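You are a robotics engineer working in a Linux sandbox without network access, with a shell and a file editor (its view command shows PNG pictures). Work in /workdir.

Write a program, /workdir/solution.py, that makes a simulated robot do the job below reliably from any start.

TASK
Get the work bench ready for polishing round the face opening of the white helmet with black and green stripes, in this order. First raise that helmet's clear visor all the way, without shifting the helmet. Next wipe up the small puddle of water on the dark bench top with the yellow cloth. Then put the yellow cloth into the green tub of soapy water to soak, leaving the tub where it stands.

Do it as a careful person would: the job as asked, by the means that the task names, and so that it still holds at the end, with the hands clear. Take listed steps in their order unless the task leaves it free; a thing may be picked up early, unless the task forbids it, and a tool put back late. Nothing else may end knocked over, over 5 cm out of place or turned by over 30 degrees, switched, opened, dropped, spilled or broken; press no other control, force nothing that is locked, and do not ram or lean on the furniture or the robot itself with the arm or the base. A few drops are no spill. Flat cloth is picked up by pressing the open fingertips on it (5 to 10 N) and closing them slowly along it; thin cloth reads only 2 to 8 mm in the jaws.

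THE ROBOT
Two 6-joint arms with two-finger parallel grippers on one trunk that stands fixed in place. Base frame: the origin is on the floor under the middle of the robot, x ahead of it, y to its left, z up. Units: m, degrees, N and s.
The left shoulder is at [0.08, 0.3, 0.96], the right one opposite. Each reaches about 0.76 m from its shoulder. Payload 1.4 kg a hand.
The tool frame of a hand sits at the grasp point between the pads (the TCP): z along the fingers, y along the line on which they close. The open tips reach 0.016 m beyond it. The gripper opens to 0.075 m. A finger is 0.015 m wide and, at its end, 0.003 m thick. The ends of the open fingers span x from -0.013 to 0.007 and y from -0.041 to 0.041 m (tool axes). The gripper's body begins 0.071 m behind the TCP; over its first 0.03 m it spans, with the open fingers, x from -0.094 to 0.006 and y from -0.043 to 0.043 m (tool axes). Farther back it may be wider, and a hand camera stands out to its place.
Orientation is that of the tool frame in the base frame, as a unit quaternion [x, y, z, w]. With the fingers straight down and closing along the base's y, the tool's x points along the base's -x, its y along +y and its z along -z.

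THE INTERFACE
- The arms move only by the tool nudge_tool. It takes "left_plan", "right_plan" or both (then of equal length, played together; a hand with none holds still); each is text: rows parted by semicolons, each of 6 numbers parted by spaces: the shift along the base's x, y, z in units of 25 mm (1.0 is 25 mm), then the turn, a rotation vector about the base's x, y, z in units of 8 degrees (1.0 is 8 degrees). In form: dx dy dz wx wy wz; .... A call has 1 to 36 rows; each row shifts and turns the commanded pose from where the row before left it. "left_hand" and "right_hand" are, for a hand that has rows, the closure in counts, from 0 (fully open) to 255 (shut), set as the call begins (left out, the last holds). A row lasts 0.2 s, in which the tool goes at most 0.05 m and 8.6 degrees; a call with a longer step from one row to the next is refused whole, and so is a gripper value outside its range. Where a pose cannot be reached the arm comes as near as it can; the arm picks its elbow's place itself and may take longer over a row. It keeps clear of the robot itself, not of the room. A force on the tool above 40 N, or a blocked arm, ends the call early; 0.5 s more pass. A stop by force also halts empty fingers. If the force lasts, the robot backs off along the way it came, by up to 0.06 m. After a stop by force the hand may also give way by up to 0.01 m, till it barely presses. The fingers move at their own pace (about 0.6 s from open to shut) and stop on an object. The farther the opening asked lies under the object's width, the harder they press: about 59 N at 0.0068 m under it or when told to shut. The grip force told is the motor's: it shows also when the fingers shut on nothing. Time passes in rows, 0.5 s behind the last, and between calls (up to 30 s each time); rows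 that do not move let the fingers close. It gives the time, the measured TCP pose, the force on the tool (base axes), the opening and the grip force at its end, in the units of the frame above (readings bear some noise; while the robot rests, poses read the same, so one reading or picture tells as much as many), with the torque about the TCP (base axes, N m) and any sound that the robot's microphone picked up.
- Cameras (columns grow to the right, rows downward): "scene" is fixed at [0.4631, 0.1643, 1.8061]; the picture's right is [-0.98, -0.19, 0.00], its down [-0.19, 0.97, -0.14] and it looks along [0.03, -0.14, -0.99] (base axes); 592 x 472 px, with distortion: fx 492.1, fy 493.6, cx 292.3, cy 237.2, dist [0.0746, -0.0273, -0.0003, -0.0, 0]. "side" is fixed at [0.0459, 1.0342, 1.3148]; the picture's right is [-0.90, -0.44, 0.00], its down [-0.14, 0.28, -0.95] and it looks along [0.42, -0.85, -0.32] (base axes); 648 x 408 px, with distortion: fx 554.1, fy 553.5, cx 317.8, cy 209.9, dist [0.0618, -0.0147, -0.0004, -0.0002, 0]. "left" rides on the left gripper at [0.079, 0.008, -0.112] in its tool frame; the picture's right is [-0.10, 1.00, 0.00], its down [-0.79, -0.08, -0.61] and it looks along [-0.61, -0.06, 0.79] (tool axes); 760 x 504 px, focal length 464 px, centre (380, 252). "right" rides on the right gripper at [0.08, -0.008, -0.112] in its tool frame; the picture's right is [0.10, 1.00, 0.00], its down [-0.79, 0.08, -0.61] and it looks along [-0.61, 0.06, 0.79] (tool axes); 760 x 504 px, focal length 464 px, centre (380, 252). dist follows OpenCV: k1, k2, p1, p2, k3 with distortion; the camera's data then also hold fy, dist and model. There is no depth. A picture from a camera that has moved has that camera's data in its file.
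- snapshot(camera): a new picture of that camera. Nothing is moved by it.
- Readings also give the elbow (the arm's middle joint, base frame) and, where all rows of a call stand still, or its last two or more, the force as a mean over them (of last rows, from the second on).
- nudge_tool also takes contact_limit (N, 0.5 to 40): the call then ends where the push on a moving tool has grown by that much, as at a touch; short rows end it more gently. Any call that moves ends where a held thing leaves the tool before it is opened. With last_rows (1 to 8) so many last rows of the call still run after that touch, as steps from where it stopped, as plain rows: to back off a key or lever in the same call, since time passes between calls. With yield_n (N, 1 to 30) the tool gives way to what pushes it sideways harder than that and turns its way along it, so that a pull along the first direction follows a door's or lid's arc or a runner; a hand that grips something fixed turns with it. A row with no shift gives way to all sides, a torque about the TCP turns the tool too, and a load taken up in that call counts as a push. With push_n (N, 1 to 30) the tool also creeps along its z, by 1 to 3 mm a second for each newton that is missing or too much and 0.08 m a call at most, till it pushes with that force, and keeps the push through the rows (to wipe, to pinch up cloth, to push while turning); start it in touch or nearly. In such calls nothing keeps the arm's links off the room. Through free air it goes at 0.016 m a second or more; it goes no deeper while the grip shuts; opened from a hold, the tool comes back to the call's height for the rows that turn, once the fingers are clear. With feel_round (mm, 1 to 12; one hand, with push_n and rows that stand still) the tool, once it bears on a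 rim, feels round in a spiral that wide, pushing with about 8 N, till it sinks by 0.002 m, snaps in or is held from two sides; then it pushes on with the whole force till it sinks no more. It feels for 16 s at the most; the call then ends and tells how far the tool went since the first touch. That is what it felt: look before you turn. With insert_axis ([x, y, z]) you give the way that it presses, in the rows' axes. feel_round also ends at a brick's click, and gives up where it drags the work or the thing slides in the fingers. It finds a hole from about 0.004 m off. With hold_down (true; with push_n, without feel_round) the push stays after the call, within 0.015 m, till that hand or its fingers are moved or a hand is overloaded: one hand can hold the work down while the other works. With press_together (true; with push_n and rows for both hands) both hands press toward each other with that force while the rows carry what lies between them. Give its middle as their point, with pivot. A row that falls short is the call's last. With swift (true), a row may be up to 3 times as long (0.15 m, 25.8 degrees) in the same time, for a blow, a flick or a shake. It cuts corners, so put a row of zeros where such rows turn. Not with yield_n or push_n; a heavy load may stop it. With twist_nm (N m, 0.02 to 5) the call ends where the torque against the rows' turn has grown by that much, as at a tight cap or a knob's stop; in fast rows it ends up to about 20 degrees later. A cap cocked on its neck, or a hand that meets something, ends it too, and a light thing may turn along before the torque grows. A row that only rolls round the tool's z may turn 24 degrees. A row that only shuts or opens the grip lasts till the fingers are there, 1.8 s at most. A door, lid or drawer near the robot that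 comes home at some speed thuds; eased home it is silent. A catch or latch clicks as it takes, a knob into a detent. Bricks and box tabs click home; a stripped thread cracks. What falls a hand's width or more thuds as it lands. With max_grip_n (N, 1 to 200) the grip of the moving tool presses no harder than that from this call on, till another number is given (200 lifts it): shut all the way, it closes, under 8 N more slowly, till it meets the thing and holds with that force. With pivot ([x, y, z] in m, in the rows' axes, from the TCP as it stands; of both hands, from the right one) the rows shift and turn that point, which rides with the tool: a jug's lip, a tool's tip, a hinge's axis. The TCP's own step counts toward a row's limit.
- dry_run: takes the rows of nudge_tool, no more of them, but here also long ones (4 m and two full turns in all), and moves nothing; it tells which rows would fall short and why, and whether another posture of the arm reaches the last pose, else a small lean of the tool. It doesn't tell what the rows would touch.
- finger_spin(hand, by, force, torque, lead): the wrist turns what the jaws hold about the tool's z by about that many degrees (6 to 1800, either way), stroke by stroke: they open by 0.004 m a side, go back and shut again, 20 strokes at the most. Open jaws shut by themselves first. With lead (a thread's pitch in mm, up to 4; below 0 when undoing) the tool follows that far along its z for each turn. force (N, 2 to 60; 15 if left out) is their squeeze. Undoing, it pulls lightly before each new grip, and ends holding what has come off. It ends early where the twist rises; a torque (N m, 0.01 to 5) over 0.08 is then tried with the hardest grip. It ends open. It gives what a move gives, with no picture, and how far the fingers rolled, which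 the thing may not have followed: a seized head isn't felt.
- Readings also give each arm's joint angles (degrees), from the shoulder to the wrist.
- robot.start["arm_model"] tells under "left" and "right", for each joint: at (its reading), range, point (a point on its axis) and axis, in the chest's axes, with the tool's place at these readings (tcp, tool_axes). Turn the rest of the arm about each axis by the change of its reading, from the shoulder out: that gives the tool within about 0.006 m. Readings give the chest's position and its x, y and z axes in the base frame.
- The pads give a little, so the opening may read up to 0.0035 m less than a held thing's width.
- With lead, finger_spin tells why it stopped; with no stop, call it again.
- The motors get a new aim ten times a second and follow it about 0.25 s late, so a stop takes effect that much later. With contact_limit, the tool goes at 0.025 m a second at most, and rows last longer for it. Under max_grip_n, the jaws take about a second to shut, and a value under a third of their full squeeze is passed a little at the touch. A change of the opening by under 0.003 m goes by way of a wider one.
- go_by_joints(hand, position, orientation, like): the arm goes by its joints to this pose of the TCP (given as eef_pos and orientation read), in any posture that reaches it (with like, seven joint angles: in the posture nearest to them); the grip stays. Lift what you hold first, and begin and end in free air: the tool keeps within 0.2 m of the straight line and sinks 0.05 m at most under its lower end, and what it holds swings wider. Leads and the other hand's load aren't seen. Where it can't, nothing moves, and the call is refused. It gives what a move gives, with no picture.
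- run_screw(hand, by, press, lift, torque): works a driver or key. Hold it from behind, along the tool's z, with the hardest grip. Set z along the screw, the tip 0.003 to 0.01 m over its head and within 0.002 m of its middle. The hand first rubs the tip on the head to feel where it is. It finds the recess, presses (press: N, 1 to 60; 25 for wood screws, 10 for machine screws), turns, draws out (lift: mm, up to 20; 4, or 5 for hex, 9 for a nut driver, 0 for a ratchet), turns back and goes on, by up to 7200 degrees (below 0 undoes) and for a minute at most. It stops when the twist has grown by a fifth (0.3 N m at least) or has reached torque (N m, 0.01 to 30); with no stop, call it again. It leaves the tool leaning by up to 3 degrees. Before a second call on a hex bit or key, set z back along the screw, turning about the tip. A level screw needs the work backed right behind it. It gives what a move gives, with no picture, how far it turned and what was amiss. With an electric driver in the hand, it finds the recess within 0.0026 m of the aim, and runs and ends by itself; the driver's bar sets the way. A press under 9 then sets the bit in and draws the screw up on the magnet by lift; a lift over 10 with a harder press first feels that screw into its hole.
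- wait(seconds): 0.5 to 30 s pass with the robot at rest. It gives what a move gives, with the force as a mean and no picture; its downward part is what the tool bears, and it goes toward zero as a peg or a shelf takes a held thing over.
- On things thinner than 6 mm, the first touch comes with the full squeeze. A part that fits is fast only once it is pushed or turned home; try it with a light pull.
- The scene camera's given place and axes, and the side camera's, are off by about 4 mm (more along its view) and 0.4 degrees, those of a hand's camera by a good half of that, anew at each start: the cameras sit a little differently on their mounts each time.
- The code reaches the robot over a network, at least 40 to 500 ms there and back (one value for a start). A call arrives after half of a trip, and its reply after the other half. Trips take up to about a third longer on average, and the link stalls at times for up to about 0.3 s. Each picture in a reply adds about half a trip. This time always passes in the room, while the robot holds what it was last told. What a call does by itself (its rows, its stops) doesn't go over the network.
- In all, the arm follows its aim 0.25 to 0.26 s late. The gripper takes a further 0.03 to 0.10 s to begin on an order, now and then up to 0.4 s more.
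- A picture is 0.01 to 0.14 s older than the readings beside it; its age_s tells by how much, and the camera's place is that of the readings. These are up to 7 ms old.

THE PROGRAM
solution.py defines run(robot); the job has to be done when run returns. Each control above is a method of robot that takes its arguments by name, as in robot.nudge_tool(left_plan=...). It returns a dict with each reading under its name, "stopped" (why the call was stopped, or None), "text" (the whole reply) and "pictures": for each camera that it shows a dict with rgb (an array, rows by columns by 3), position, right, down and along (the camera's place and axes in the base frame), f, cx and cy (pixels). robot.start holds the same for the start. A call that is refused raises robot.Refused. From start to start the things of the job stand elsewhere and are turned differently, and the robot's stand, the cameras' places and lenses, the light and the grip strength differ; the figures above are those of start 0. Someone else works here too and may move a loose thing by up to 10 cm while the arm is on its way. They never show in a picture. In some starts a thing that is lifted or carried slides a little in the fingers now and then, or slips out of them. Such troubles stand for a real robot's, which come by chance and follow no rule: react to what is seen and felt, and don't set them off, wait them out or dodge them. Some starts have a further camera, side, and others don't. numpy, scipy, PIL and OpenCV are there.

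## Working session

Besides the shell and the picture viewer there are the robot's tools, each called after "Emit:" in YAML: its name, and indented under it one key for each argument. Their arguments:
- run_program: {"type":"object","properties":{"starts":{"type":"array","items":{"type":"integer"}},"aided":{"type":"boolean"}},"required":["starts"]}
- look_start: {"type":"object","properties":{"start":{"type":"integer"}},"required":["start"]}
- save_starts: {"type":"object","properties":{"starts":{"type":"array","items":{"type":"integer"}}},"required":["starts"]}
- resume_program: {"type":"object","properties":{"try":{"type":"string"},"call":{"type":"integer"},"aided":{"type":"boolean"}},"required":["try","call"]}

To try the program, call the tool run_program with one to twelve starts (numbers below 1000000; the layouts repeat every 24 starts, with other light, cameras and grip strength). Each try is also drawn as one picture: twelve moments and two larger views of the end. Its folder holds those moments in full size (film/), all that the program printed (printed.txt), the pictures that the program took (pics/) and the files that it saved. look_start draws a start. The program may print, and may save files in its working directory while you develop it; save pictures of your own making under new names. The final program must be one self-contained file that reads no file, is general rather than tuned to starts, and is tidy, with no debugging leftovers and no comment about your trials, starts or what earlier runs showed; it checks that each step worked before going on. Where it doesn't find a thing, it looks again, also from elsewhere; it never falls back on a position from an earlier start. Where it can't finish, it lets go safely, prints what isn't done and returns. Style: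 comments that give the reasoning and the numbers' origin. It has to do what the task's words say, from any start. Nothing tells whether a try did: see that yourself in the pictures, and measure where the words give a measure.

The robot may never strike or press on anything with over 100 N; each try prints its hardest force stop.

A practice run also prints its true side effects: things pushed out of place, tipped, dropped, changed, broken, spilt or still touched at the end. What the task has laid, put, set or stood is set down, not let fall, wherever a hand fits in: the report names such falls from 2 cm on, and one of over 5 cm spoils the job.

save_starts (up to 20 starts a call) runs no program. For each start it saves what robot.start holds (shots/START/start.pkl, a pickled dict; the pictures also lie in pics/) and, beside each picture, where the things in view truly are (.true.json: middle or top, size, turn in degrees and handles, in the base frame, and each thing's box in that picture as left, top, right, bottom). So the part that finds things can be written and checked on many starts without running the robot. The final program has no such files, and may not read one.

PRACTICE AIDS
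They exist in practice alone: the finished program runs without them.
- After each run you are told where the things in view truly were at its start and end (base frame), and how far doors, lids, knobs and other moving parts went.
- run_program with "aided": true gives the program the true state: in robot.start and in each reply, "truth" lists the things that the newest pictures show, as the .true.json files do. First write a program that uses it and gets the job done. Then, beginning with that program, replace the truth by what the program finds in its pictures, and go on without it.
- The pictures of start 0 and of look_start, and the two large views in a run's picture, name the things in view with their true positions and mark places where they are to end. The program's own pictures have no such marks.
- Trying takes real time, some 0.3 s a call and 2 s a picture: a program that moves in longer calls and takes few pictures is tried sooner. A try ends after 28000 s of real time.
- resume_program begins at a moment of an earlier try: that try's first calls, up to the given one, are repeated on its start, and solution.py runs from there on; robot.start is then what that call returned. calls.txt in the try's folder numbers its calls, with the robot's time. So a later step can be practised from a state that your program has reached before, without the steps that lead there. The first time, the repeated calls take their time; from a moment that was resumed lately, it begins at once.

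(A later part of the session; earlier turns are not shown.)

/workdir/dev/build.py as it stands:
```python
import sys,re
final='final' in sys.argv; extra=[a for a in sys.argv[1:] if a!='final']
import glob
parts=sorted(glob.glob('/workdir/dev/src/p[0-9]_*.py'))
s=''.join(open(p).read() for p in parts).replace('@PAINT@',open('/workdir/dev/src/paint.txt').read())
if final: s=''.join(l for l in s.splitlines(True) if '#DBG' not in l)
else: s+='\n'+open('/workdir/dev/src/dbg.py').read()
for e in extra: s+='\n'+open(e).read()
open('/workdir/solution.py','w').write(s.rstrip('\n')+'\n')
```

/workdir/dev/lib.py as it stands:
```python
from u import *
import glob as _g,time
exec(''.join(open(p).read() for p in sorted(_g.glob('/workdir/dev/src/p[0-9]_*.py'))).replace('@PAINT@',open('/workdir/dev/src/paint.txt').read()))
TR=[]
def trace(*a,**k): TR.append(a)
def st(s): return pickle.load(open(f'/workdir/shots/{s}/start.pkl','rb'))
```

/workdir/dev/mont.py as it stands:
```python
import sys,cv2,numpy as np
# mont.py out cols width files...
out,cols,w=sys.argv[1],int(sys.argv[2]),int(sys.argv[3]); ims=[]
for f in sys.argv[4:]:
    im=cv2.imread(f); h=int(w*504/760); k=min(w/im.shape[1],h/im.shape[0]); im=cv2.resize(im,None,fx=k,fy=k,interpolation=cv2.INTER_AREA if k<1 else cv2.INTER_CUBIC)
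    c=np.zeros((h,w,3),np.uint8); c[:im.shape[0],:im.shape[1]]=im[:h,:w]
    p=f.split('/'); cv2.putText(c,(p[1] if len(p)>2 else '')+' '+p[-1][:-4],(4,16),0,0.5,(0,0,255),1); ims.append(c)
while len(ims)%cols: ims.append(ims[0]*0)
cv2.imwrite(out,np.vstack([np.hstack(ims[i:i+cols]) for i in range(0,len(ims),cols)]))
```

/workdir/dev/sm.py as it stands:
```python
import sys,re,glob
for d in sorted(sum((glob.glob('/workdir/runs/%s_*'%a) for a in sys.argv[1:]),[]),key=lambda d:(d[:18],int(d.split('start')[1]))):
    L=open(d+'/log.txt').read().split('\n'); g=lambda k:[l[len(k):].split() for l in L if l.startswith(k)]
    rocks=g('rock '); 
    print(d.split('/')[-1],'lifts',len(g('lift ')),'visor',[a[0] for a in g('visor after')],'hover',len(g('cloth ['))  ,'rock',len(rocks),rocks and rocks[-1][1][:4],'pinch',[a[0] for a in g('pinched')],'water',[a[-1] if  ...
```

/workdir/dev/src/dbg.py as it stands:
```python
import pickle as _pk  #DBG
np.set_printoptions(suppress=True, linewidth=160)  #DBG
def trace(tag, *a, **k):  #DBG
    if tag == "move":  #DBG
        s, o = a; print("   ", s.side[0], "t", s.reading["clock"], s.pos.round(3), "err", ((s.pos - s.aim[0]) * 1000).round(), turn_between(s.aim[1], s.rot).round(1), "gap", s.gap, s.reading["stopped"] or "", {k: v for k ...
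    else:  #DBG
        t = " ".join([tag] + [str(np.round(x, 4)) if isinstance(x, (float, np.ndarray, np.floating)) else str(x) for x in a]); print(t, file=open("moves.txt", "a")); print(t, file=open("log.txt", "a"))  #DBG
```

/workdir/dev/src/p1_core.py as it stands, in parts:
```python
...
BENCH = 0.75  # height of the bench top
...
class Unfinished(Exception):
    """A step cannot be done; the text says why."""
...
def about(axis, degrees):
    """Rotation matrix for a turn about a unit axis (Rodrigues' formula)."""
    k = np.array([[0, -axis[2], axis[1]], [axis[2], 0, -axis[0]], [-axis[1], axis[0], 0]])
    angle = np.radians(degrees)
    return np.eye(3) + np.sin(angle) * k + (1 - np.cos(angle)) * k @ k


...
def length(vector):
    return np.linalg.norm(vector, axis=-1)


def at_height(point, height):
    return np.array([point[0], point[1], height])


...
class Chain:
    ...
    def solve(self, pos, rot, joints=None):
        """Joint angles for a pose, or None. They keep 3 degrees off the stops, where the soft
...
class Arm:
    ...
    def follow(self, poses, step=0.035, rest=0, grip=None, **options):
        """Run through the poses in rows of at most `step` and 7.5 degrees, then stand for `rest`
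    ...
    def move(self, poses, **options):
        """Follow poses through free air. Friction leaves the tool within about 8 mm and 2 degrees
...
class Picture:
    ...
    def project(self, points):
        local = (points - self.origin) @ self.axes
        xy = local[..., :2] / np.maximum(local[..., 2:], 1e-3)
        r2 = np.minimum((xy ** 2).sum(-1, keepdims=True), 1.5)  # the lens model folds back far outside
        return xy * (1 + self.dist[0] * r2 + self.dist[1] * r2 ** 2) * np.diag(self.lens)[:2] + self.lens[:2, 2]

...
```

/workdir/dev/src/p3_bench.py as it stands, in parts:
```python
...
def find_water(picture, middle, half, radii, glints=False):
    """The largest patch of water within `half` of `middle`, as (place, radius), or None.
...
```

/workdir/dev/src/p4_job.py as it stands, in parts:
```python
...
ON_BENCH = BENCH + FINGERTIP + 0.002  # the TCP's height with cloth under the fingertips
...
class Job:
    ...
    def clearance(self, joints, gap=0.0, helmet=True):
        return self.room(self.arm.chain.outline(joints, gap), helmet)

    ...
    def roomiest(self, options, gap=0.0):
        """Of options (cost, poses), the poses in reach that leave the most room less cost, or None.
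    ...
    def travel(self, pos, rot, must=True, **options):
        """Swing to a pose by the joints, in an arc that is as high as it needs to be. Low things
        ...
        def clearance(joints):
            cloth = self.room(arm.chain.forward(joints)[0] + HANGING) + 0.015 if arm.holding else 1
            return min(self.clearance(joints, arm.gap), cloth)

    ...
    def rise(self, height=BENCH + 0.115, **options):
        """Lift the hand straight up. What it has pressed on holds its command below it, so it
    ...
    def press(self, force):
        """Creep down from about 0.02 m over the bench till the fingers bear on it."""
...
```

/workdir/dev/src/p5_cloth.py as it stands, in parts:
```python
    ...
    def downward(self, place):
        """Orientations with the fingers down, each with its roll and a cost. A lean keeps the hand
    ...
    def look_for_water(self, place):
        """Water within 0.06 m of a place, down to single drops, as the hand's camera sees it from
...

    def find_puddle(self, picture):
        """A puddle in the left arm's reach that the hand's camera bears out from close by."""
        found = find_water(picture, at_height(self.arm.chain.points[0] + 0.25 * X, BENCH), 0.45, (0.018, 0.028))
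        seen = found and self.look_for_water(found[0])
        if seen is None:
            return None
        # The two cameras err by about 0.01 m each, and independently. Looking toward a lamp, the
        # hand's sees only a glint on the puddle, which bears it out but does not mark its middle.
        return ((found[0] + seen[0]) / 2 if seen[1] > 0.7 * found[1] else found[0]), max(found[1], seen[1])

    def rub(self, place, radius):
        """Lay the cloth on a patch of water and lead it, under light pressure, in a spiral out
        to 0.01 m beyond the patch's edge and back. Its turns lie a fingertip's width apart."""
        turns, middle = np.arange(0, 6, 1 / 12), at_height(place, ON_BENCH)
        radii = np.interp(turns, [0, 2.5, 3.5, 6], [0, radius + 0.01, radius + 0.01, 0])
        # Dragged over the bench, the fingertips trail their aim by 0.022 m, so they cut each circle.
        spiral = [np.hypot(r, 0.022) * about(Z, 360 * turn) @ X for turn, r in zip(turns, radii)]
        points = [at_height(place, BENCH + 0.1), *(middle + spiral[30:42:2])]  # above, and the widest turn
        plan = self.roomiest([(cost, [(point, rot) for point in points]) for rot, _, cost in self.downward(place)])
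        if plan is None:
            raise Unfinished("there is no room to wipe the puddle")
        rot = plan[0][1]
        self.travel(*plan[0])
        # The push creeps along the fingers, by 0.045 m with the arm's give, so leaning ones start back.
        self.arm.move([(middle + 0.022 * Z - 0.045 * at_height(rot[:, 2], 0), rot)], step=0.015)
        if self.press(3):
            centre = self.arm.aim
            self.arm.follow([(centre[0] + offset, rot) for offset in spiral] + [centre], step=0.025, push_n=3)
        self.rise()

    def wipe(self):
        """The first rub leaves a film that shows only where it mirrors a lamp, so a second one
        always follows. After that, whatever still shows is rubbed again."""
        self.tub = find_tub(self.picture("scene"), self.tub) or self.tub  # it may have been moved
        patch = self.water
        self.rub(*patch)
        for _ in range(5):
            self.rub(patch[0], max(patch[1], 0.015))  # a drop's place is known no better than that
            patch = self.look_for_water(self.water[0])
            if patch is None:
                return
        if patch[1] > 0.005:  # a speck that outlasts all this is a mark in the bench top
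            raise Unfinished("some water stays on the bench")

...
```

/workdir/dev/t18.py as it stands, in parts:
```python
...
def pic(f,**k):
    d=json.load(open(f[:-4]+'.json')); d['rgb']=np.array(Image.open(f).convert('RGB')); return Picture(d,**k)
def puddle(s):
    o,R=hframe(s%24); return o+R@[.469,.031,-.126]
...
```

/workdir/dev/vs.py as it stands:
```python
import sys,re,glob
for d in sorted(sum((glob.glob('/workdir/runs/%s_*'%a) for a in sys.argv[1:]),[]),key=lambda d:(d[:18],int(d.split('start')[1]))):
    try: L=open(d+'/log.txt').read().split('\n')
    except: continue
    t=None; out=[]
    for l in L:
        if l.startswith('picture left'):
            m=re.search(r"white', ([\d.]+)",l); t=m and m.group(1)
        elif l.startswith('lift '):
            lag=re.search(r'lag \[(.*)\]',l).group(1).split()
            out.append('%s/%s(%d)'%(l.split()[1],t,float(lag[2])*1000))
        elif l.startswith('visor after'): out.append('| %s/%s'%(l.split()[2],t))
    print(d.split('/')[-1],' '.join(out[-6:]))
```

```bash
cd /workdir/dev; python - <<'EOF'
from t18 import *
ims=[]
for s,c in ((19,'scene'),(77777,'scene'),(8,'side'),(400010,'side')):
    f=f'/workdir/shots/{s}/pics/000_{c}.png'; p=pic(f); pd=puddle(s); TR.clear(); find_water(p,np.array([.33,.3,.75]),.45,(.018,.028)); im=cv2.imread(f)
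    for a in TR:
        if a[1]>1 and a[3]>.018 and a[5]<.45: cv2.circle(im,tuple(p.project(a[2]).astype(int).tolist()),22,(0,0,255),1); print(s,a[1].round(2),(a[2]-pd).round(3))
    cv2.imwrite(f'/tmp/w{s}.png',im)
EOF
python mont.py z.png 2 700 /tmp/w19.png /tmp/w77777.png /tmp/w8.png /tmp/w400010.png
```

```text
19 2.13 [-0.245 -0.127  0.   ]
19 3.39 [0.003 0.006 0.   ]
19 1.41 [ 0.007 -0.01   0.   ]
19 2.23 [-0.245 -0.129  0.   ]
19 3.43 [0.003 0.002 0.   ]
77777 1.59 [-0.12   0.559  0.   ]
77777 1.74 [-0.001  0.015  0.   ]
77777 1.62 [-0.13   0.558  0.   ]
77777 2.66 [0.    0.002 0.   ]
8 2.44 [-0.014  0.025  0.   ]
8 2.1 [-0.012  0.016  0.   ]
8 2.46 [-0.013  0.021  0.   ]
400010 1.07 [-0.448  0.464  0.   ]
400010 1.12 [-0.448  0.461  0.   ]
```

View /workdir/dev/z.png

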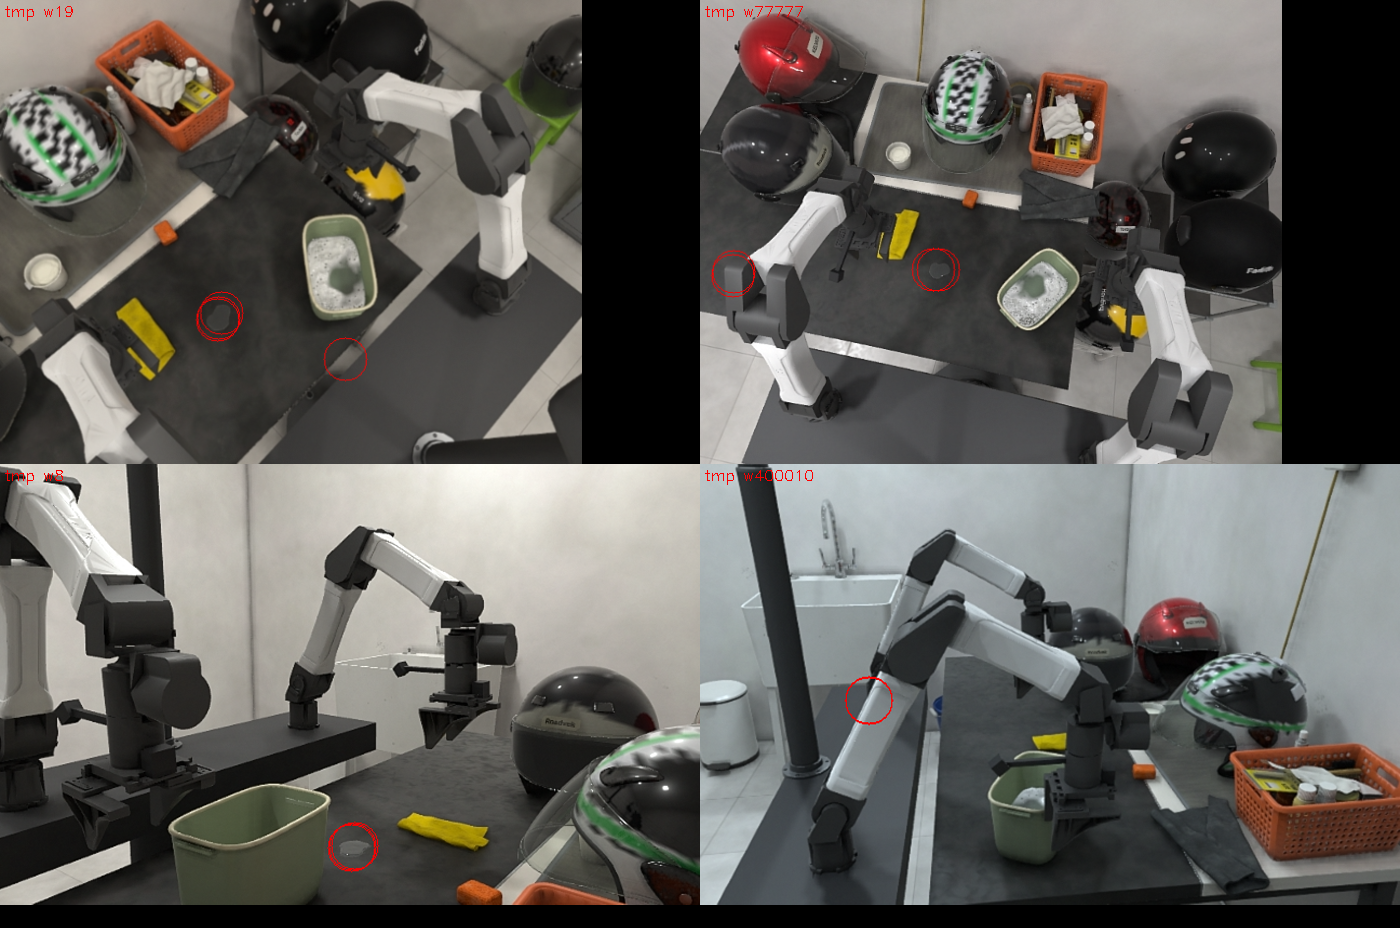

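```bash
cd /workdir/dev; python - <<'EOF'
p='src/p5_cloth.py'; s=open(p).read()
old=s[s.index("    def find_puddle("):s.index("    def wipe(")]
new='''    def find_puddle(self, picture):
        """A puddle in the left arm's reach that the hand's camera bears out from close by."""
        found = find_water(picture, at_height(self.arm.chain.points[0] + 0.25 * X, BENCH), 0.45, (0.018, 0.028))
        if found is None or found[1] < 0.018:  # from afar, lettering and highlights pass for smaller ones
            return None
        seen = self.look_for_water(found[0])
        # The two cameras err by about 0.01 m each, and independently.
        return seen and ((found[0] + seen[0]) / 2, max(found[1], seen[1]))

    def rub(self, place, radius):
        """Lay the cloth on a patch of water and lead it to and fro under light pressure, along and
        then across. The strokes lie less than a fingertip's width apart and end 0.01 m beyond it."""
        middle, reach = at_height(place, ON_BENCH), radius + 0.01
        # Dragged over the bench, the fingertips trail their aim by 0.018 m and the hand by half of that.
        strokes = [np.array([end * (-1) ** i * (reach * np.sqrt(1 - side ** 2) + 0.018), reach * side, 0])
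                   for i, side in enumerate(np.linspace(-0.9, 0.9, 9)) for end in (-1, 1)]
        strokes += [about(Z, 90) @ point for point in strokes]
        bounds = [at_height(place, BENCH + 0.1)]
        bounds += [middle + (reach + 0.009) * about(Z, way) @ X for way in range(0, 360, 45)]
        plan = self.roomiest([(cost, [(point, rot) for point in bounds]) for rot, _, cost in self.downward(place)])
        if plan is None:
            raise Unfinished("there is no room to wipe the puddle")
        rot = plan[0][1]
        self.travel(*plan[0])
        # The push creeps along the fingers, by 0.045 m with the arm's give, so leaning ones start back.
        self.arm.move([(middle + 0.022 * Z - 0.045 * at_height(rot[:, 2], 0), rot)], step=0.015)
        if self.press(3):
            centre = self.arm.aim
            self.arm.follow([(centre[0] + point, rot) for point in strokes] + [centre], step=0.022, push_n=3)
        self.rise()

'''
s=s.replace(old,new)
open(p,'w').write(s)
EOF
python build.py; python mock.py 0 1,3,6,10,12,18,20
```

```text
1 0 look 0.2s [40] pick 0.7s [40, 40] wipe 1.8s [18, 18, 40] soak 1.2s [14, 40] end 0.1s [40] t126
3 0 look 0.3s [40] pick 0.7s [40, 40] wipe 1.9s [10, 10, 40] soak 2.4s [12, 40] end 0.3s [40] t129
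6 0 look 0.1s [40] pick 0.6s [40, 40] wipe 1.7s [18, 18, 40] soak 1.4s [17, 40] end 0.1s [40] t137
10 0 look 0.1s [40] pick 0.6s [40, 40] wipe 1.6s [32, 32, 40] soak 2.1s [21, 40] end 0.2s [40] t128
12 0 look 0.5s [40] pick 0.6s [40, 40] wipe 2.1s [40, 40, 40] soak 3.8s [8, 40] end 0.4s [40] t127
18 0 look 0.2s [40] pick 0.7s [40, 40] wipe 1.7s [35, 35, 40] soak 1.5s [17, 40] end 0.1s [40] t132
20 0 look 0.6s [40] pick 0.6s [40, 40] wipe 2.1s [18, 18, 40] SHORT4 soak 2.0s [13, 40] end 0.2s [40] t108
```

```bash
cd /workdir/dev; python - <<'EOF'
p='src/p5_cloth.py'; s=open(p).read()
old=s[s.index("    def rub("):s.index("    def wipe(")]
new='''    def strokes(self, middle, reach, rot):
        """Shifts from `middle` for strokes to and fro over a disc, along and then across, less than
        a fingertip's width apart. Each ends early where the hand would meet something."""
        ends, joints = [], self.arm.chain.solve(middle, rot)
        for way, (i, side), end in itertools.product((0, 90), enumerate(np.linspace(-0.9, 0.9, 9)), (-1, 1)):
            # Dragged over the bench, the fingertips trail their aim by 0.018 m.
            full = about(Z, way) @ [end * (-1) ** i * (reach * np.sqrt(1 - side ** 2) + 0.018), reach * side, 0]
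            for part in np.linspace(1, 0, 11):
                solved = self.arm.chain.solve(middle + part * full, rot, joints)
                if solved is not None and self.clearance(solved) > 0.005:
                    break
            ends.append(part * full)
        trace("strokes", min(length(e) for e in ends), max(length(e) for e in ends))  #DBG
        return ends

    def rub(self, place, radius):
        """Lay the cloth on a patch of water and rub, under light pressure, to 0.01 m beyond its edge."""
        middle, reach = at_height(place, ON_BENCH), radius + 0.01
        bounds = [at_height(place, BENCH + 0.1), *(middle + reach * about(Z, way) @ X for way in range(0, 360, 60))]
        plan = self.roomiest([(cost, [(point, rot) for point in bounds]) for rot, _, cost in self.downward(place)])
        if plan is None:
            raise Unfinished("there is no room to wipe the puddle")
        rot = plan[0][1]
        strokes = self.strokes(middle, reach, rot)
        self.travel(*plan[0])
        # The push creeps along the fingers, by 0.045 m with the arm's give, so leaning ones start back.
        self.arm.move([(middle + 0.022 * Z - 0.045 * at_height(rot[:, 2], 0), rot)], step=0.015)
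        if self.press(3):
            centre = self.arm.aim
            self.arm.follow([(centre[0] + shift, rot) for shift in strokes] + [centre], step=0.022, push_n=3)
        self.rise()

'''
s=s.replace(old,new)
open(p,'w').write(s)
EOF
python build.py; python mock.py 0 1,3,6,10,12,18,20,15,21
```

```text
1 0 look 0.2s [40] pick 0.7s [40, 40] wipe 1.6s [25, 25, 40] soak 1.2s [14, 40] end 0.1s [40] t126
3 0 look 0.3s [40] pick 0.7s [40, 40] wipe 1.8s [22, 22, 40] soak 2.4s [12, 40] end 0.3s [40] t129
6 0 look 0.2s [40] pick 0.7s [40, 40] wipe 1.7s [25, 25, 40] soak 1.5s [17, 40] end 0.1s [40] t139
10 0 look 0.1s [40] pick 0.6s [40, 40] wipe 1.6s [39, 39, 40] soak 2.0s [21, 40] end 0.2s [40] t132
12 0 look 0.5s [40] pick 0.7s [40, 40] wipe 2.0s [40, 40, 40] soak 3.6s [8, 40] end 0.4s [40] t129
18 0 look 0.1s [40] pick 0.7s [40, 40] wipe 1.6s [35, 35, 40] soak 1.6s [17, 40] end 0.2s [40] t132
20 0 look 0.5s [40] pick 0.7s [40, 40] wipe 2.2s [29, 29, 40] soak 2.1s [13, 40] end 0.3s [40] t133
15 0 look 0.3s [40] pick 0.7s [40, 40] wipe 2.4s [40, 40, 40] soak 2.4s [20, 40] end 0.3s [40] t129
21 0 look 0.5s [40] pick 0.7s [40, 40] wipe 2.2s [40, 40, 40] soak 2.9s [18, 40] end 0.3s [40] t134
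```

```bash
cd /workdir/runs; grep -h -o "\['[^]]*\]$" */moves.txt | grep -v "^\['white\|^\[('" | sed 's/[0-9.]\+/N/g' | sort | uniq -c | sort -rn | head; grep -l "short" */moves.txt
```

```text
(no output)
```

Emit:
run_program:
  starts: [77777,34,27,44,25,66]
  aided: true

```text
start 77777: the program ran to its end; ended at 238 s after 109 calls; force stops 0; side effects: none; picture: runs/022_start77777/film.png
truly, at the start (base frame, m): white helmet visor middle [0.794, 0.165, 0.887], turned to 19.8 degrees (shut 0.0, open 75.0); yellow polishing cloth middle [0.513, 0.293, 0.753]; green tub middle [0.41, -0.127, 0.814], turned 55.0 degrees; grey helmet visor middle [0.638, 0.543, 0.86], turned to -0.0 degrees (shut 0.0, open 75.0); orange applicator sponge middle [0.662, 0.108, 0.762]; paper cup middle [0.747, 0.349, 0.781], turned -68.0 degrees; grey buffing cloth middle [0.717, -0.154, 0.759]; chin strap ring middle [0.701, 0.495, 0.755], turned -90.0 degrees; black and yellow helmet middle [0.478, -0.409, 0.483], turned 180.0 degrees; grey helmet middle [0.638, 0.629, 0.879], turned 0.0 degrees; matt black helmet middle [0.67, -0.627, 0.764], turned 0.0 degrees; black and yellow helmet visor middle [0.478, -0.315, 0.453], turned to -0.0 degrees (shut 0.0, open 75.0)
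truly, at the end (base frame, m): white helmet visor middle [0.851, 0.162, 0.971], turned to 75.0 degrees (shut 0.0, open 75.0); yellow polishing cloth middle [0.42, -0.128, 0.772]; green tub middle [0.41, -0.127, 0.814], turned 55.0 degrees; grey helmet visor middle [0.638, 0.543, 0.86], turned to -0.0 degrees (shut 0.0, open 75.0); grey helmet middle [0.638, 0.629, 0.879], turned 0.0 degrees
truly, parts that move: white helmet visor turns from 0 (shut) to 75 (open) degrees: 19.8 at the start, 19.8 to 75 on the way, 75 at the end; grey helmet visor turns from 0 (shut) to 75 (open) degrees: -0 at the start, -0 to -0 on the way, -0 at the end; black and yellow helmet visor turns from 0 (shut) to 75 (open) degrees: -0 at the start, -0 to -0 on the way, -0 at the end; white helmet right vent slider slides from 0 (shut) to 9 (open) mm: -0 at the start, -0 to -0 on the way, -0 at the end; spray button slides from 0 (shut) to 5 (open) mm: -0 at the start, -0 to -0 on the way, -0 at the end; white helmet left vent slider slides from 0 (shut) to 9 (open) mm: -0 at the start, -0 to -0 on the way, -0 at the end
All done.

start 34: the program ran to its end; ended at 185 s after 100 calls; force stops 0; side effects: none; picture: runs/022_start34/film.png
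truly, at the start (base frame, m): white helmet visor middle [0.744, 0.115, 0.887], turned to 19.8 degrees (shut 0.0, open 75.0); yellow polishing cloth middle [0.463, 0.243, 0.753]; green tub middle [0.422, -0.054, 0.814], turned -73.0 degrees; grey helmet visor middle [0.588, 0.493, 0.86], turned to -0.0 degrees (shut 0.0, open 75.0); grey buffing cloth middle [0.667, -0.204, 0.759]; paper cup middle [0.697, 0.299, 0.781], turned -68.0 degrees; chin strap ring middle [0.651, 0.445, 0.755], turned -90.0 degrees; orange applicator sponge middle [0.612, 0.058, 0.762]; grey helmet middle [0.588, 0.579, 0.879], turned 0.0 degrees; yellow glue pack middle [0.781, -0.192, 0.881], turned -88.0 degrees; grey helmet right vent slider middle [0.534, 0.681, 0.957], slid to -0.0 (shut 0.0, open 0.009); yellow oil bottle cap middle [0.809, -0.244, 0.883], turned -90.0 degrees; yellow oil bottle middle [0.809, -0.243, 0.821], turned -90.0 degrees; black and yellow helmet middle [0.428, -0.459, 0.483], turned 180.0 degrees; cotton swab middle [0.793, -0.142, 0.789], turned -92.0 degrees; black and yellow helmet visor middle [0.428, -0.365, 0.453], turned to -0.0 degrees (shut 0.0, open 75.0)
truly, at the end (base frame, m): white helmet visor middle [0.8, 0.111, 0.971], turned to 75.0 degrees (shut 0.0, open 75.0); yellow polishing cloth middle [0.444, -0.054, 0.775]; green tub middle [0.422, -0.054, 0.814], turned -73.0 degrees; grey helmet visor middle [0.588, 0.493, 0.86], turned to -0.0 degrees (shut 0.0, open 75.0); grey helmet middle [0.588, 0.579, 0.879], turned 0.0 degrees; grey helmet right vent slider middle [0.534, 0.681, 0.957], slid to -0.0 (shut 0.0, open 0.009); chin strap ring middle [0.651, 0.445, 0.755], turned -90.0 degrees; grey helmet left vent slider middle [0.642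, 0.681, 0.957], slid to -0.0 (shut 0.0, open 0.009)
truly, parts that move: white helmet visor turns from 0 (shut) to 75 (open) degrees: 19.8 at the start, 19.8 to 75 on the way, 75 at the end; grey helmet visor turns from 0 (shut) to 75 (open) degrees: -0 at the start, -0 to -0 on the way, -0 at the end; grey helmet right vent slider slides from 0 (shut) to 9 (open) mm: -0 at the start, -0 to -0 on the way, -0 at the end; black and yellow helmet visor turns from 0 (shut) to 75 (open) degrees: -0 at the start, -0 to -0 on the way, -0 at the end; white helmet right vent slider slides from 0 (shut) to 9 (open) mm: -0 at the start, -0 to -0 on the way, -0 at the end; white helmet left vent slider slides from 0 (shut) to 9 (open) mm: -0 at the start, -0 to -0 on the way, 0 at the end; spray button slides from 0 (shut) to 5 (open) mm: -0 at the start, -0 to -0 on the way, -0 at the end; grey helmet left vent slider slides from 0 (shut) to 9 (open) mm: -0 at the start, -0 to -0 on the way, -0 at the end
All done.

start 27: the program ran to its end; ended at 197 s after 106 calls; force stops 0; side effects: none; picture: runs/022_start27/film.png
truly, at the start (base frame, m): white helmet visor middle [0.794, 0.115, 0.887], turned to 19.8 degrees (shut 0.0, open 75.0); yellow polishing cloth middle [0.513, 0.243, 0.753]; green tub middle [0.439, -0.077, 0.814], turned -173.0 degrees; grey helmet visor middle [0.638, 0.493, 0.86], turned to -0.0 degrees (shut 0.0, open 75.0); grey buffing cloth middle [0.717, -0.204, 0.759]; chin strap ring middle [0.701, 0.445, 0.755], turned -90.0 degrees; paper cup middle [0.747, 0.299, 0.781], turned -68.0 degrees; orange applicator sponge middle [0.662, 0.058, 0.762]; grey helmet middle [0.638, 0.579, 0.879], turned 0.0 degrees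; black and yellow helmet middle [0.478, -0.459, 0.483], turned 180.0 degrees; yellow glue pack middle [0.831, -0.192, 0.881], turned -88.0 degrees; black and yellow helmet visor middle [0.478, -0.365, 0.453], turned to -0.0 degrees (shut 0.0, open 75.0)
truly, at the end (base frame, m): white helmet visor middle [0.849, 0.112, 0.971], turned to 75.0 degrees (shut 0.0, open 75.0); yellow polishing cloth middle [0.435, -0.066, 0.774]; green tub middle [0.439, -0.077, 0.814], turned -173.0 degrees; grey helmet visor middle [0.638, 0.493, 0.86], turned to -0.0 degrees (shut 0.0, open 75.0); grey helmet middle [0.638, 0.579, 0.879], turned 0.0 degrees
truly, parts that move: white helmet visor turns from 0 (shut) to 75 (open) degrees: 19.8 at the start, 19.8 to 75 on the way, 75 at the end; grey helmet visor turns from 0 (shut) to 75 (open) degrees: -0 at the start, -0 to -0 on the way, -0 at the end; black and yellow helmet visor turns from 0 (shut) to 75 (open) degrees: -0 at the start, -0 to -0 on the way, -0 at the end; white helmet left vent slider slides from 0 (shut) to 9 (open) mm: -0 at the start, -0 to -0 on the way, 0 at the end; spray button slides from 0 (shut) to 5 (open) mm: -0 at the start, -0 to -0 on the way, -0 at the end
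All done.

start 44: the program ran to its end; ended at 211 s after 100 calls; force stops 0; side effects: none; picture: runs/022_start44/film.png
truly, at the start (base frame, m): white helmet visor middle [0.794, 0.065, 0.887], turned to 19.8 degrees (shut 0.0, open 75.0); yellow polishing cloth middle [0.513, 0.193, 0.753]; green tub middle [0.338, -0.115, 0.814], turned 0.0 degrees; grey helmet visor middle [0.638, 0.443, 0.86], turned to -0.0 degrees (shut 0.0, open 75.0); grey buffing cloth middle [0.717, -0.254, 0.759]; grey helmet middle [0.638, 0.529, 0.879], turned 0.0 degrees; chin strap ring middle [0.701, 0.395, 0.755], turned -90.0 degrees; paper cup middle [0.747, 0.249, 0.781], turned -68.0 degrees; tissue scrap middle [0.774, 0.292, 0.754]; orange applicator sponge middle [0.662, 0.008, 0.762]; yellow glue pack middle [0.831, -0.242, 0.881], turned -88.0 degrees
truly, at the end (base frame, m): white helmet visor middle [0.849, 0.062, 0.971], turned to 74.7 degrees (shut 0.0, open 75.0); yellow polishing cloth middle [0.34, -0.119, 0.774]; green tub middle [0.338, -0.115, 0.814], turned 0.0 degrees; grey helmet visor middle [0.638, 0.443, 0.86], turned to -0.0 degrees (shut 0.0, open 75.0); grey helmet middle [0.638, 0.529, 0.879], turned 0.0 degrees
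truly, parts that move: white helmet visor turns from 0 (shut) to 75 (open) degrees: 19.8 at the start, 19.8 to 74.7 on the way, 74.7 at the end; grey helmet visor turns from 0 (shut) to 75 (open) degrees: -0 at the start, -0 to -0 on the way, -0 at the end; white helmet left vent slider slides from 0 (shut) to 9 (open) mm: -0 at the start, -0 to -0 on the way, 0 at the end; spray button slides from 0 (shut) to 5 (open) mm: -0 at the start, -0 to -0 on the way, -0 at the end
All done.

start 25: the program ran to its end; ended at 194 s after 98 calls; force stops 0; side effects: none; picture: runs/022_start25/film.png
truly, at the start (base frame, m): white helmet visor middle [0.48, 0.642, 0.887], turned to 19.8 degrees (shut 0.0, open 75.0); yellow polishing cloth middle [0.191, 0.535, 0.753]; green tub middle [0.305, 0.107, 0.814], turned 94.0 degrees; paper cup middle [0.317, 0.74, 0.781], turned -23.0 degrees; grey helmet visor middle [0.103, 0.8, 0.86], turned to -0.0 degrees (shut 0.0, open 75.0); tissue scrap middle [0.305, 0.789, 0.754]; orange applicator sponge middle [0.427, 0.509, 0.762]; grey helmet middle [0.042, 0.86, 0.879], turned 45.0 degrees; grey work mat middle [0.508, 0.731, 0.751]; red helmet chin strap middle [0.211, 0.962, 0.761]; white helmet middle [0.56, 0.716, 0.881], turned -47.0 degrees; white helmet right vent slider middle [0.554, 0.792, 0.996], slid to -0.0 (shut 0.0, open 0.009); red helmet visor middle [0.268, 1.044, 0.935], turned to 39.6 degrees (shut 0.0, open 75.0)
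truly, at the end (base frame, m): white helmet visor middle [0.521, 0.68, 0.971], turned to 75.0 degrees (shut 0.0, open 75.0); yellow polishing cloth middle [0.304, 0.109, 0.773]; green tub middle [0.305, 0.107, 0.814], turned 94.0 degrees; orange applicator sponge middle [0.427, 0.509, 0.762]; paper cup middle [0.317, 0.74, 0.781], turned -23.0 degrees; grey buffing cloth middle [0.651, 0.363, 0.759]; yellow glue pack middle [0.724, 0.451, 0.881], turned -43.0 degrees; white helmet middle [0.56, 0.716, 0.881], turned -48.0 degrees; white helmet left vent slider middle [0.636, 0.703, 0.996], slid to -0.0 (shut 0.0, open 0.009); cork sanding block middle [0.685, 0.501, 0.772], turned -42.0 degrees; cotton swab middle [0.697, 0.496, 0.789], turned -47.0 degrees
truly, parts that move: white helmet visor turns from 0 (shut) to 75 (open) degrees: 19.8 at the start, 19.8 to 75 on the way, 75 at the end; grey helmet visor turns from 0 (shut) to 75 (open) degrees: -0 at the start, -0 to -0 on the way, -0 at the end; white helmet right vent slider slides from 0 (shut) to 9 (open) mm: -0 at the start, -0 to -0 on the way, -0 at the end; red helmet visor turns from 0 (shut) to 75 (open) degrees: 39.6 at the start, 39.6 to 39.6 on the way, 39.6 at the end; white helmet left vent slider slides from 0 (shut) to 9 (open) mm: -0 at the start, -0 to -0 on the way, -0 at the end; spray button slides from 0 (shut) to 5 (open) mm: -0 at the start, -0 to -0 on the way, -0 at the end
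All done.

start 66: the program ran to its end; ended at 204 s after 99 calls; force stops 0; side effects: none; picture: runs/022_start66/film.png
truly, at the start (base frame, m): white helmet visor middle [0.515, 0.678, 0.887], turned to 19.8 degrees (shut 0.0, open 75.0); yellow polishing cloth middle [0.227, 0.57, 0.753]; green tub middle [0.448, 0.25, 0.814], turned 82.0 degrees; grey helmet visor middle [0.138, 0.835, 0.86], turned to -0.0 degrees (shut 0.0, open 75.0); paper cup middle [0.353, 0.775, 0.781], turned -23.0 degrees; tissue scrap middle [0.341, 0.824, 0.754]; orange applicator sponge middle [0.462, 0.544, 0.762]; grey helmet middle [0.077, 0.896, 0.879], turned 45.0 degrees; grey work mat middle [0.543, 0.766, 0.751]; white helmet middle [0.596, 0.751, 0.881], turned -47.0 degrees
truly, at the end (base frame, m): white helmet visor middle [0.556, 0.715, 0.971], turned to 75.0 degrees (shut 0.0, open 75.0); yellow polishing cloth middle [0.456, 0.253, 0.773]; green tub middle [0.448, 0.25, 0.814], turned 82.0 degrees; orange applicator sponge middle [0.462, 0.544, 0.762]; paper cup middle [0.353, 0.775, 0.781], turned -23.0 degrees; grey buffing cloth middle [0.687, 0.399, 0.759]
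truly, parts that move: white helmet visor turns from 0 (shut) to 75 (open) degrees: 19.8 at the start, 19.8 to 75 on the way, 75 at the end; grey helmet visor turns from 0 (shut) to 75 (open) degrees: -0 at the start, -0 to -0 on the way, -0 at the end; white helmet right vent slider slides from 0 (shut) to 9 (open) mm: -0 at the start, -0 to -0 on the way, 0 at the end; white helmet left vent slider slides from 0 (shut) to 9 (open) mm: 0 at the start, 0 to 0 on the way, 0 at the end; black and yellow helmet visor turns from 0 (shut) to 75 (open) degrees: -0 at the start, -0 to -0 on the way, -0 at the end
All done.
```

```bash
cd /workdir/dev; python sm.py 022; python vs.py 022; python insp.py 022; grep -h strokes ../runs/022*/log.txt | tr '\n' ';'; grep -A22 "^pinched" ../runs/022_start44/moves.txt | cut -c1-150
```

```text
022_start25 lifts 15 visor ['75.8'] hover 1 rock 2 -2.4 pinch ['0.0034'] water ['0.0255', '-'] tub ['0.93', '0.93', '0.70', '0.63', '0.93', '0.87'] stray []
022_start27 lifts 16 visor ['76.6'] hover 1 rock 4 2.06 pinch ['0.0031'] water ['0.0256', '-'] tub ['0.83', '0.83', '0.77', '0.68', '0.85', '0.48'] stray []
022_start34 lifts 14 visor ['76.3'] hover 1 rock 2 -2.5 pinch ['0.0031'] water ['0.0263', '-'] tub ['0.86', '0.86', '0.78', '0.68', '0.87', '0.47'] stray []
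022_start44 lifts 14 visor ['76.5'] hover 1 rock 4 4.00 pinch ['0.0033'] water ['0.0238', '-'] tub ['0.85', '0.85', '0.61', '0.47', '0.85', '0.80'] stray []
022_start66 lifts 13 visor ['76.1'] hover 1 rock 3 -3.8 pinch ['0.0029'] water ['0.0039', '-'] tub ['0.90', '0.90', '0.70', '0.68', '0.89', '0.93'] stray []
022_start77777 lifts 16 visor ['75.7'] hover 1 rock 3 -3.9 pinch ['0.0034'] water ['0.0248', '-'] tub ['0.88', '0.89', '0.61', '0.65', '0.89', '0.64'] stray []
022_start25 65.2/65.0(21) 70.5/70.2(18) 73.7/73.4(14) 74.5/74.2(14) 75.4/75.0(15) | 75.8/75.0
022_start27 69.7/69.2(15) 72.1/71.6(15) 73.5/72.8(14) 74.9/74.1(14) 75.9/75.0(13) | 76.6/75.0
022_start34 50.0/50.2(30) 56.9/56.9(32) 65.1/64.9(28) 75.1/74.6(7) 75.7/75.0(9) | 76.3/75.0
022_start44 67.3/66.6(20) 70.8/69.8(20) 72.8/71.7(20) 74.3/73.1(19) 75.9/74.6(16) | 76.5/74.7
022_start66 56.5/56.6(24) 64.5/64.1(22) 70.1/69.8(19) 74.7/74.3(10) 75.5/74.9(12) | 76.1/75.0
022_start77777 68.3/68.1(11) 72.2/72.0(9) 73.7/73.5(8) 74.5/74.2(9) 75.4/75.0(9) | 75.7/75.0
strokes 0.0468 0.0541;strokes 0.0468 0.0541;strokes 0.0431 0.0542;strokes 0.0431 0.0542;strokes 0.0471 0.0543;strokes 0.0471 0.0543;strokes 0.0356 0.0541;strokes 0.0356 0.0541;strokes 0.0472 0.0545;strokes 0.0472 0.0545;strokes 0.0467 0.054;strokes 0.0467 0.054;pinched 0.0033
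picture scene [0.5024 0.2067 0.8604] [('white', 74.7), ('yello', [0.498, 0.197, 0.84]), ('green', [0.338, -0.115, 0.814])]
tub 0.8564 [ 0.34  -0.11   0.878] 90
roomiest 0.0373 0.0146 [26.9617 75.1412 36.3056 71.022  66.1245 -6.1308]
strokes 0.0356 0.0541
travel [0.4339 0.0614 0.85  ] 0
    l t 97.0 [0.432 0.067 0.857] err [-2.  6.  7.] [ 0.3 -1.2  1.6] gap 0.0032   
    l t 98.4 [0.434 0.062 0.85 ] err [0. 0. 0.] [ 0.1  0.  -0.2] gap 0.0032   
    l t 100.2 [0.446 0.073 0.793] err [ 2. -4.  3.] [-0.3 -0.5 -0.7] gap 0.0032   
    l t 102.7 [0.443 0.068 0.773] err [ -1.  -9. -17.] [-0.4 -0.6 -0.7] gap 0.0032  {'push_n': 3} 
    l t 104.2 [0.442 0.066 0.772] err [ -2. -10. -18.] [-0.4 -0.6 -0.3] gap 0.0032  {'push_n': 3} 
pressed [0.4422 0.0665 0.7716]
    l t 112.3 [0.42  0.048 0.767] err [-24. -29. -23.] [-6.1 -4.1  0. ] gap 0.0032  {'push_n': 3} 
    l t 120.4 [0.446 0.044 0.769] err [  3. -33. -21.] [-2.8  0.2  0.5] gap 0.0032  {'push_n': 3} 
    l t 128.2 [0.419 0.052 0.769] err [-25. -25. -21.] [-2.9  4.7  0.5] gap 0.0032  {'push_n': 3} 
    l t 129.7 [0.424 0.056 0.771] err [-20. -21. -54.] [-0.9  2.9 -0.2] gap 0.0032   
    l t 131.5 [0.43  0.058 0.861] err [ 6.  2. -4.] [ 0.4 -1.  -0.3] gap 0.0032   
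roomiest 0.0373 0.012 [26.9617 75.1412 36.3056 71.022  66.1245 -6.1308]
strokes 0.0356 0.0541
travel [0.4339 0.0614 0.85  ] 0
    l t 134.2 [0.44  0.06  0.851] err [ 6. -2.  1.] [ 0.1 -1.6 -0.7] gap 0.0032   
    l t 136.1 [0.453 0.074 0.802] err [10. -3. 12.] [-0.4 -3.1 -0.5] gap 0.0032   
    l t 137.4 [0.444 0.078 0.788] err [ 1.  1. -2.] [ 0.6 -0.5 -0.4] gap 0.0032   
```

View /workdir/dev/z.png

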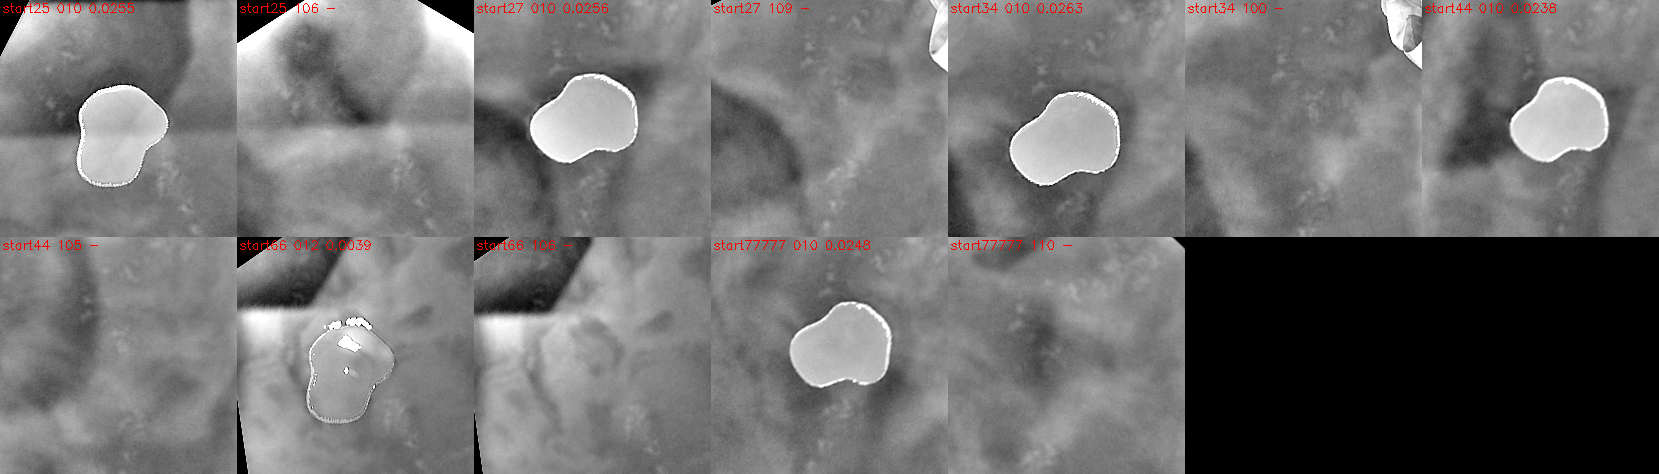

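```bash
cd /workdir/dev; ls; wc -l src/*; cat build.py
```

```text
ba.pkl
ba.py
ba2.pkl
ba2.py
base.py
build.py
crop.py
e1.py
e2.py
e3.py
e4.py
e5.py
hdata.py
insp.py
kin.py
lib.py
lv.sh
mock.py
mock.txt
mont.py
p3_old.py
paint.pkl
scene_0.png
scene_1.png
scene_2.png
side_0.png
side_1.png
side_2.png
sm.py
src
summ.py
t1.py
t10.py
t11.py
t12.py
t13.py
t14.py
t15.py
t16.py
t17.py
t18.py
t19.py
t2.py
t3.py
t4.py
t5.py
t6.py
t7.py
t8.py
t9.py
u.py
vs.py
wrows.pkl
x1.py
x2.py
x3.py
xr.py
z.png
z2.png
    7 src/dbg.py
  291 src/p1_core.py
  203 src/p2_helmet.py
  142 src/p3_bench.py
  278 src/p4_job.py
  276 src/p5_cloth.py
   37 src/paint.txt
 1234 total
import sys,re
final='final' in sys.argv; extra=[a for a in sys.argv[1:] if a!='final']
import glob
parts=sorted(glob.glob('/workdir/dev/src/p[0-9]_*.py'))
s=''.join(open(p).read() for p in parts).replace('@PAINT@',open('/workdir/dev/src/paint.txt').read())
if final: s=''.join(l for l in s.splitlines(True) if '#DBG' not in l)
else: s+='\n'+open('/workdir/dev/src/dbg.py').read()
for e in extra: s+='\n'+open(e).read()
open('/workdir/solution.py','w').write(s.rstrip('\n')+'\n')
```

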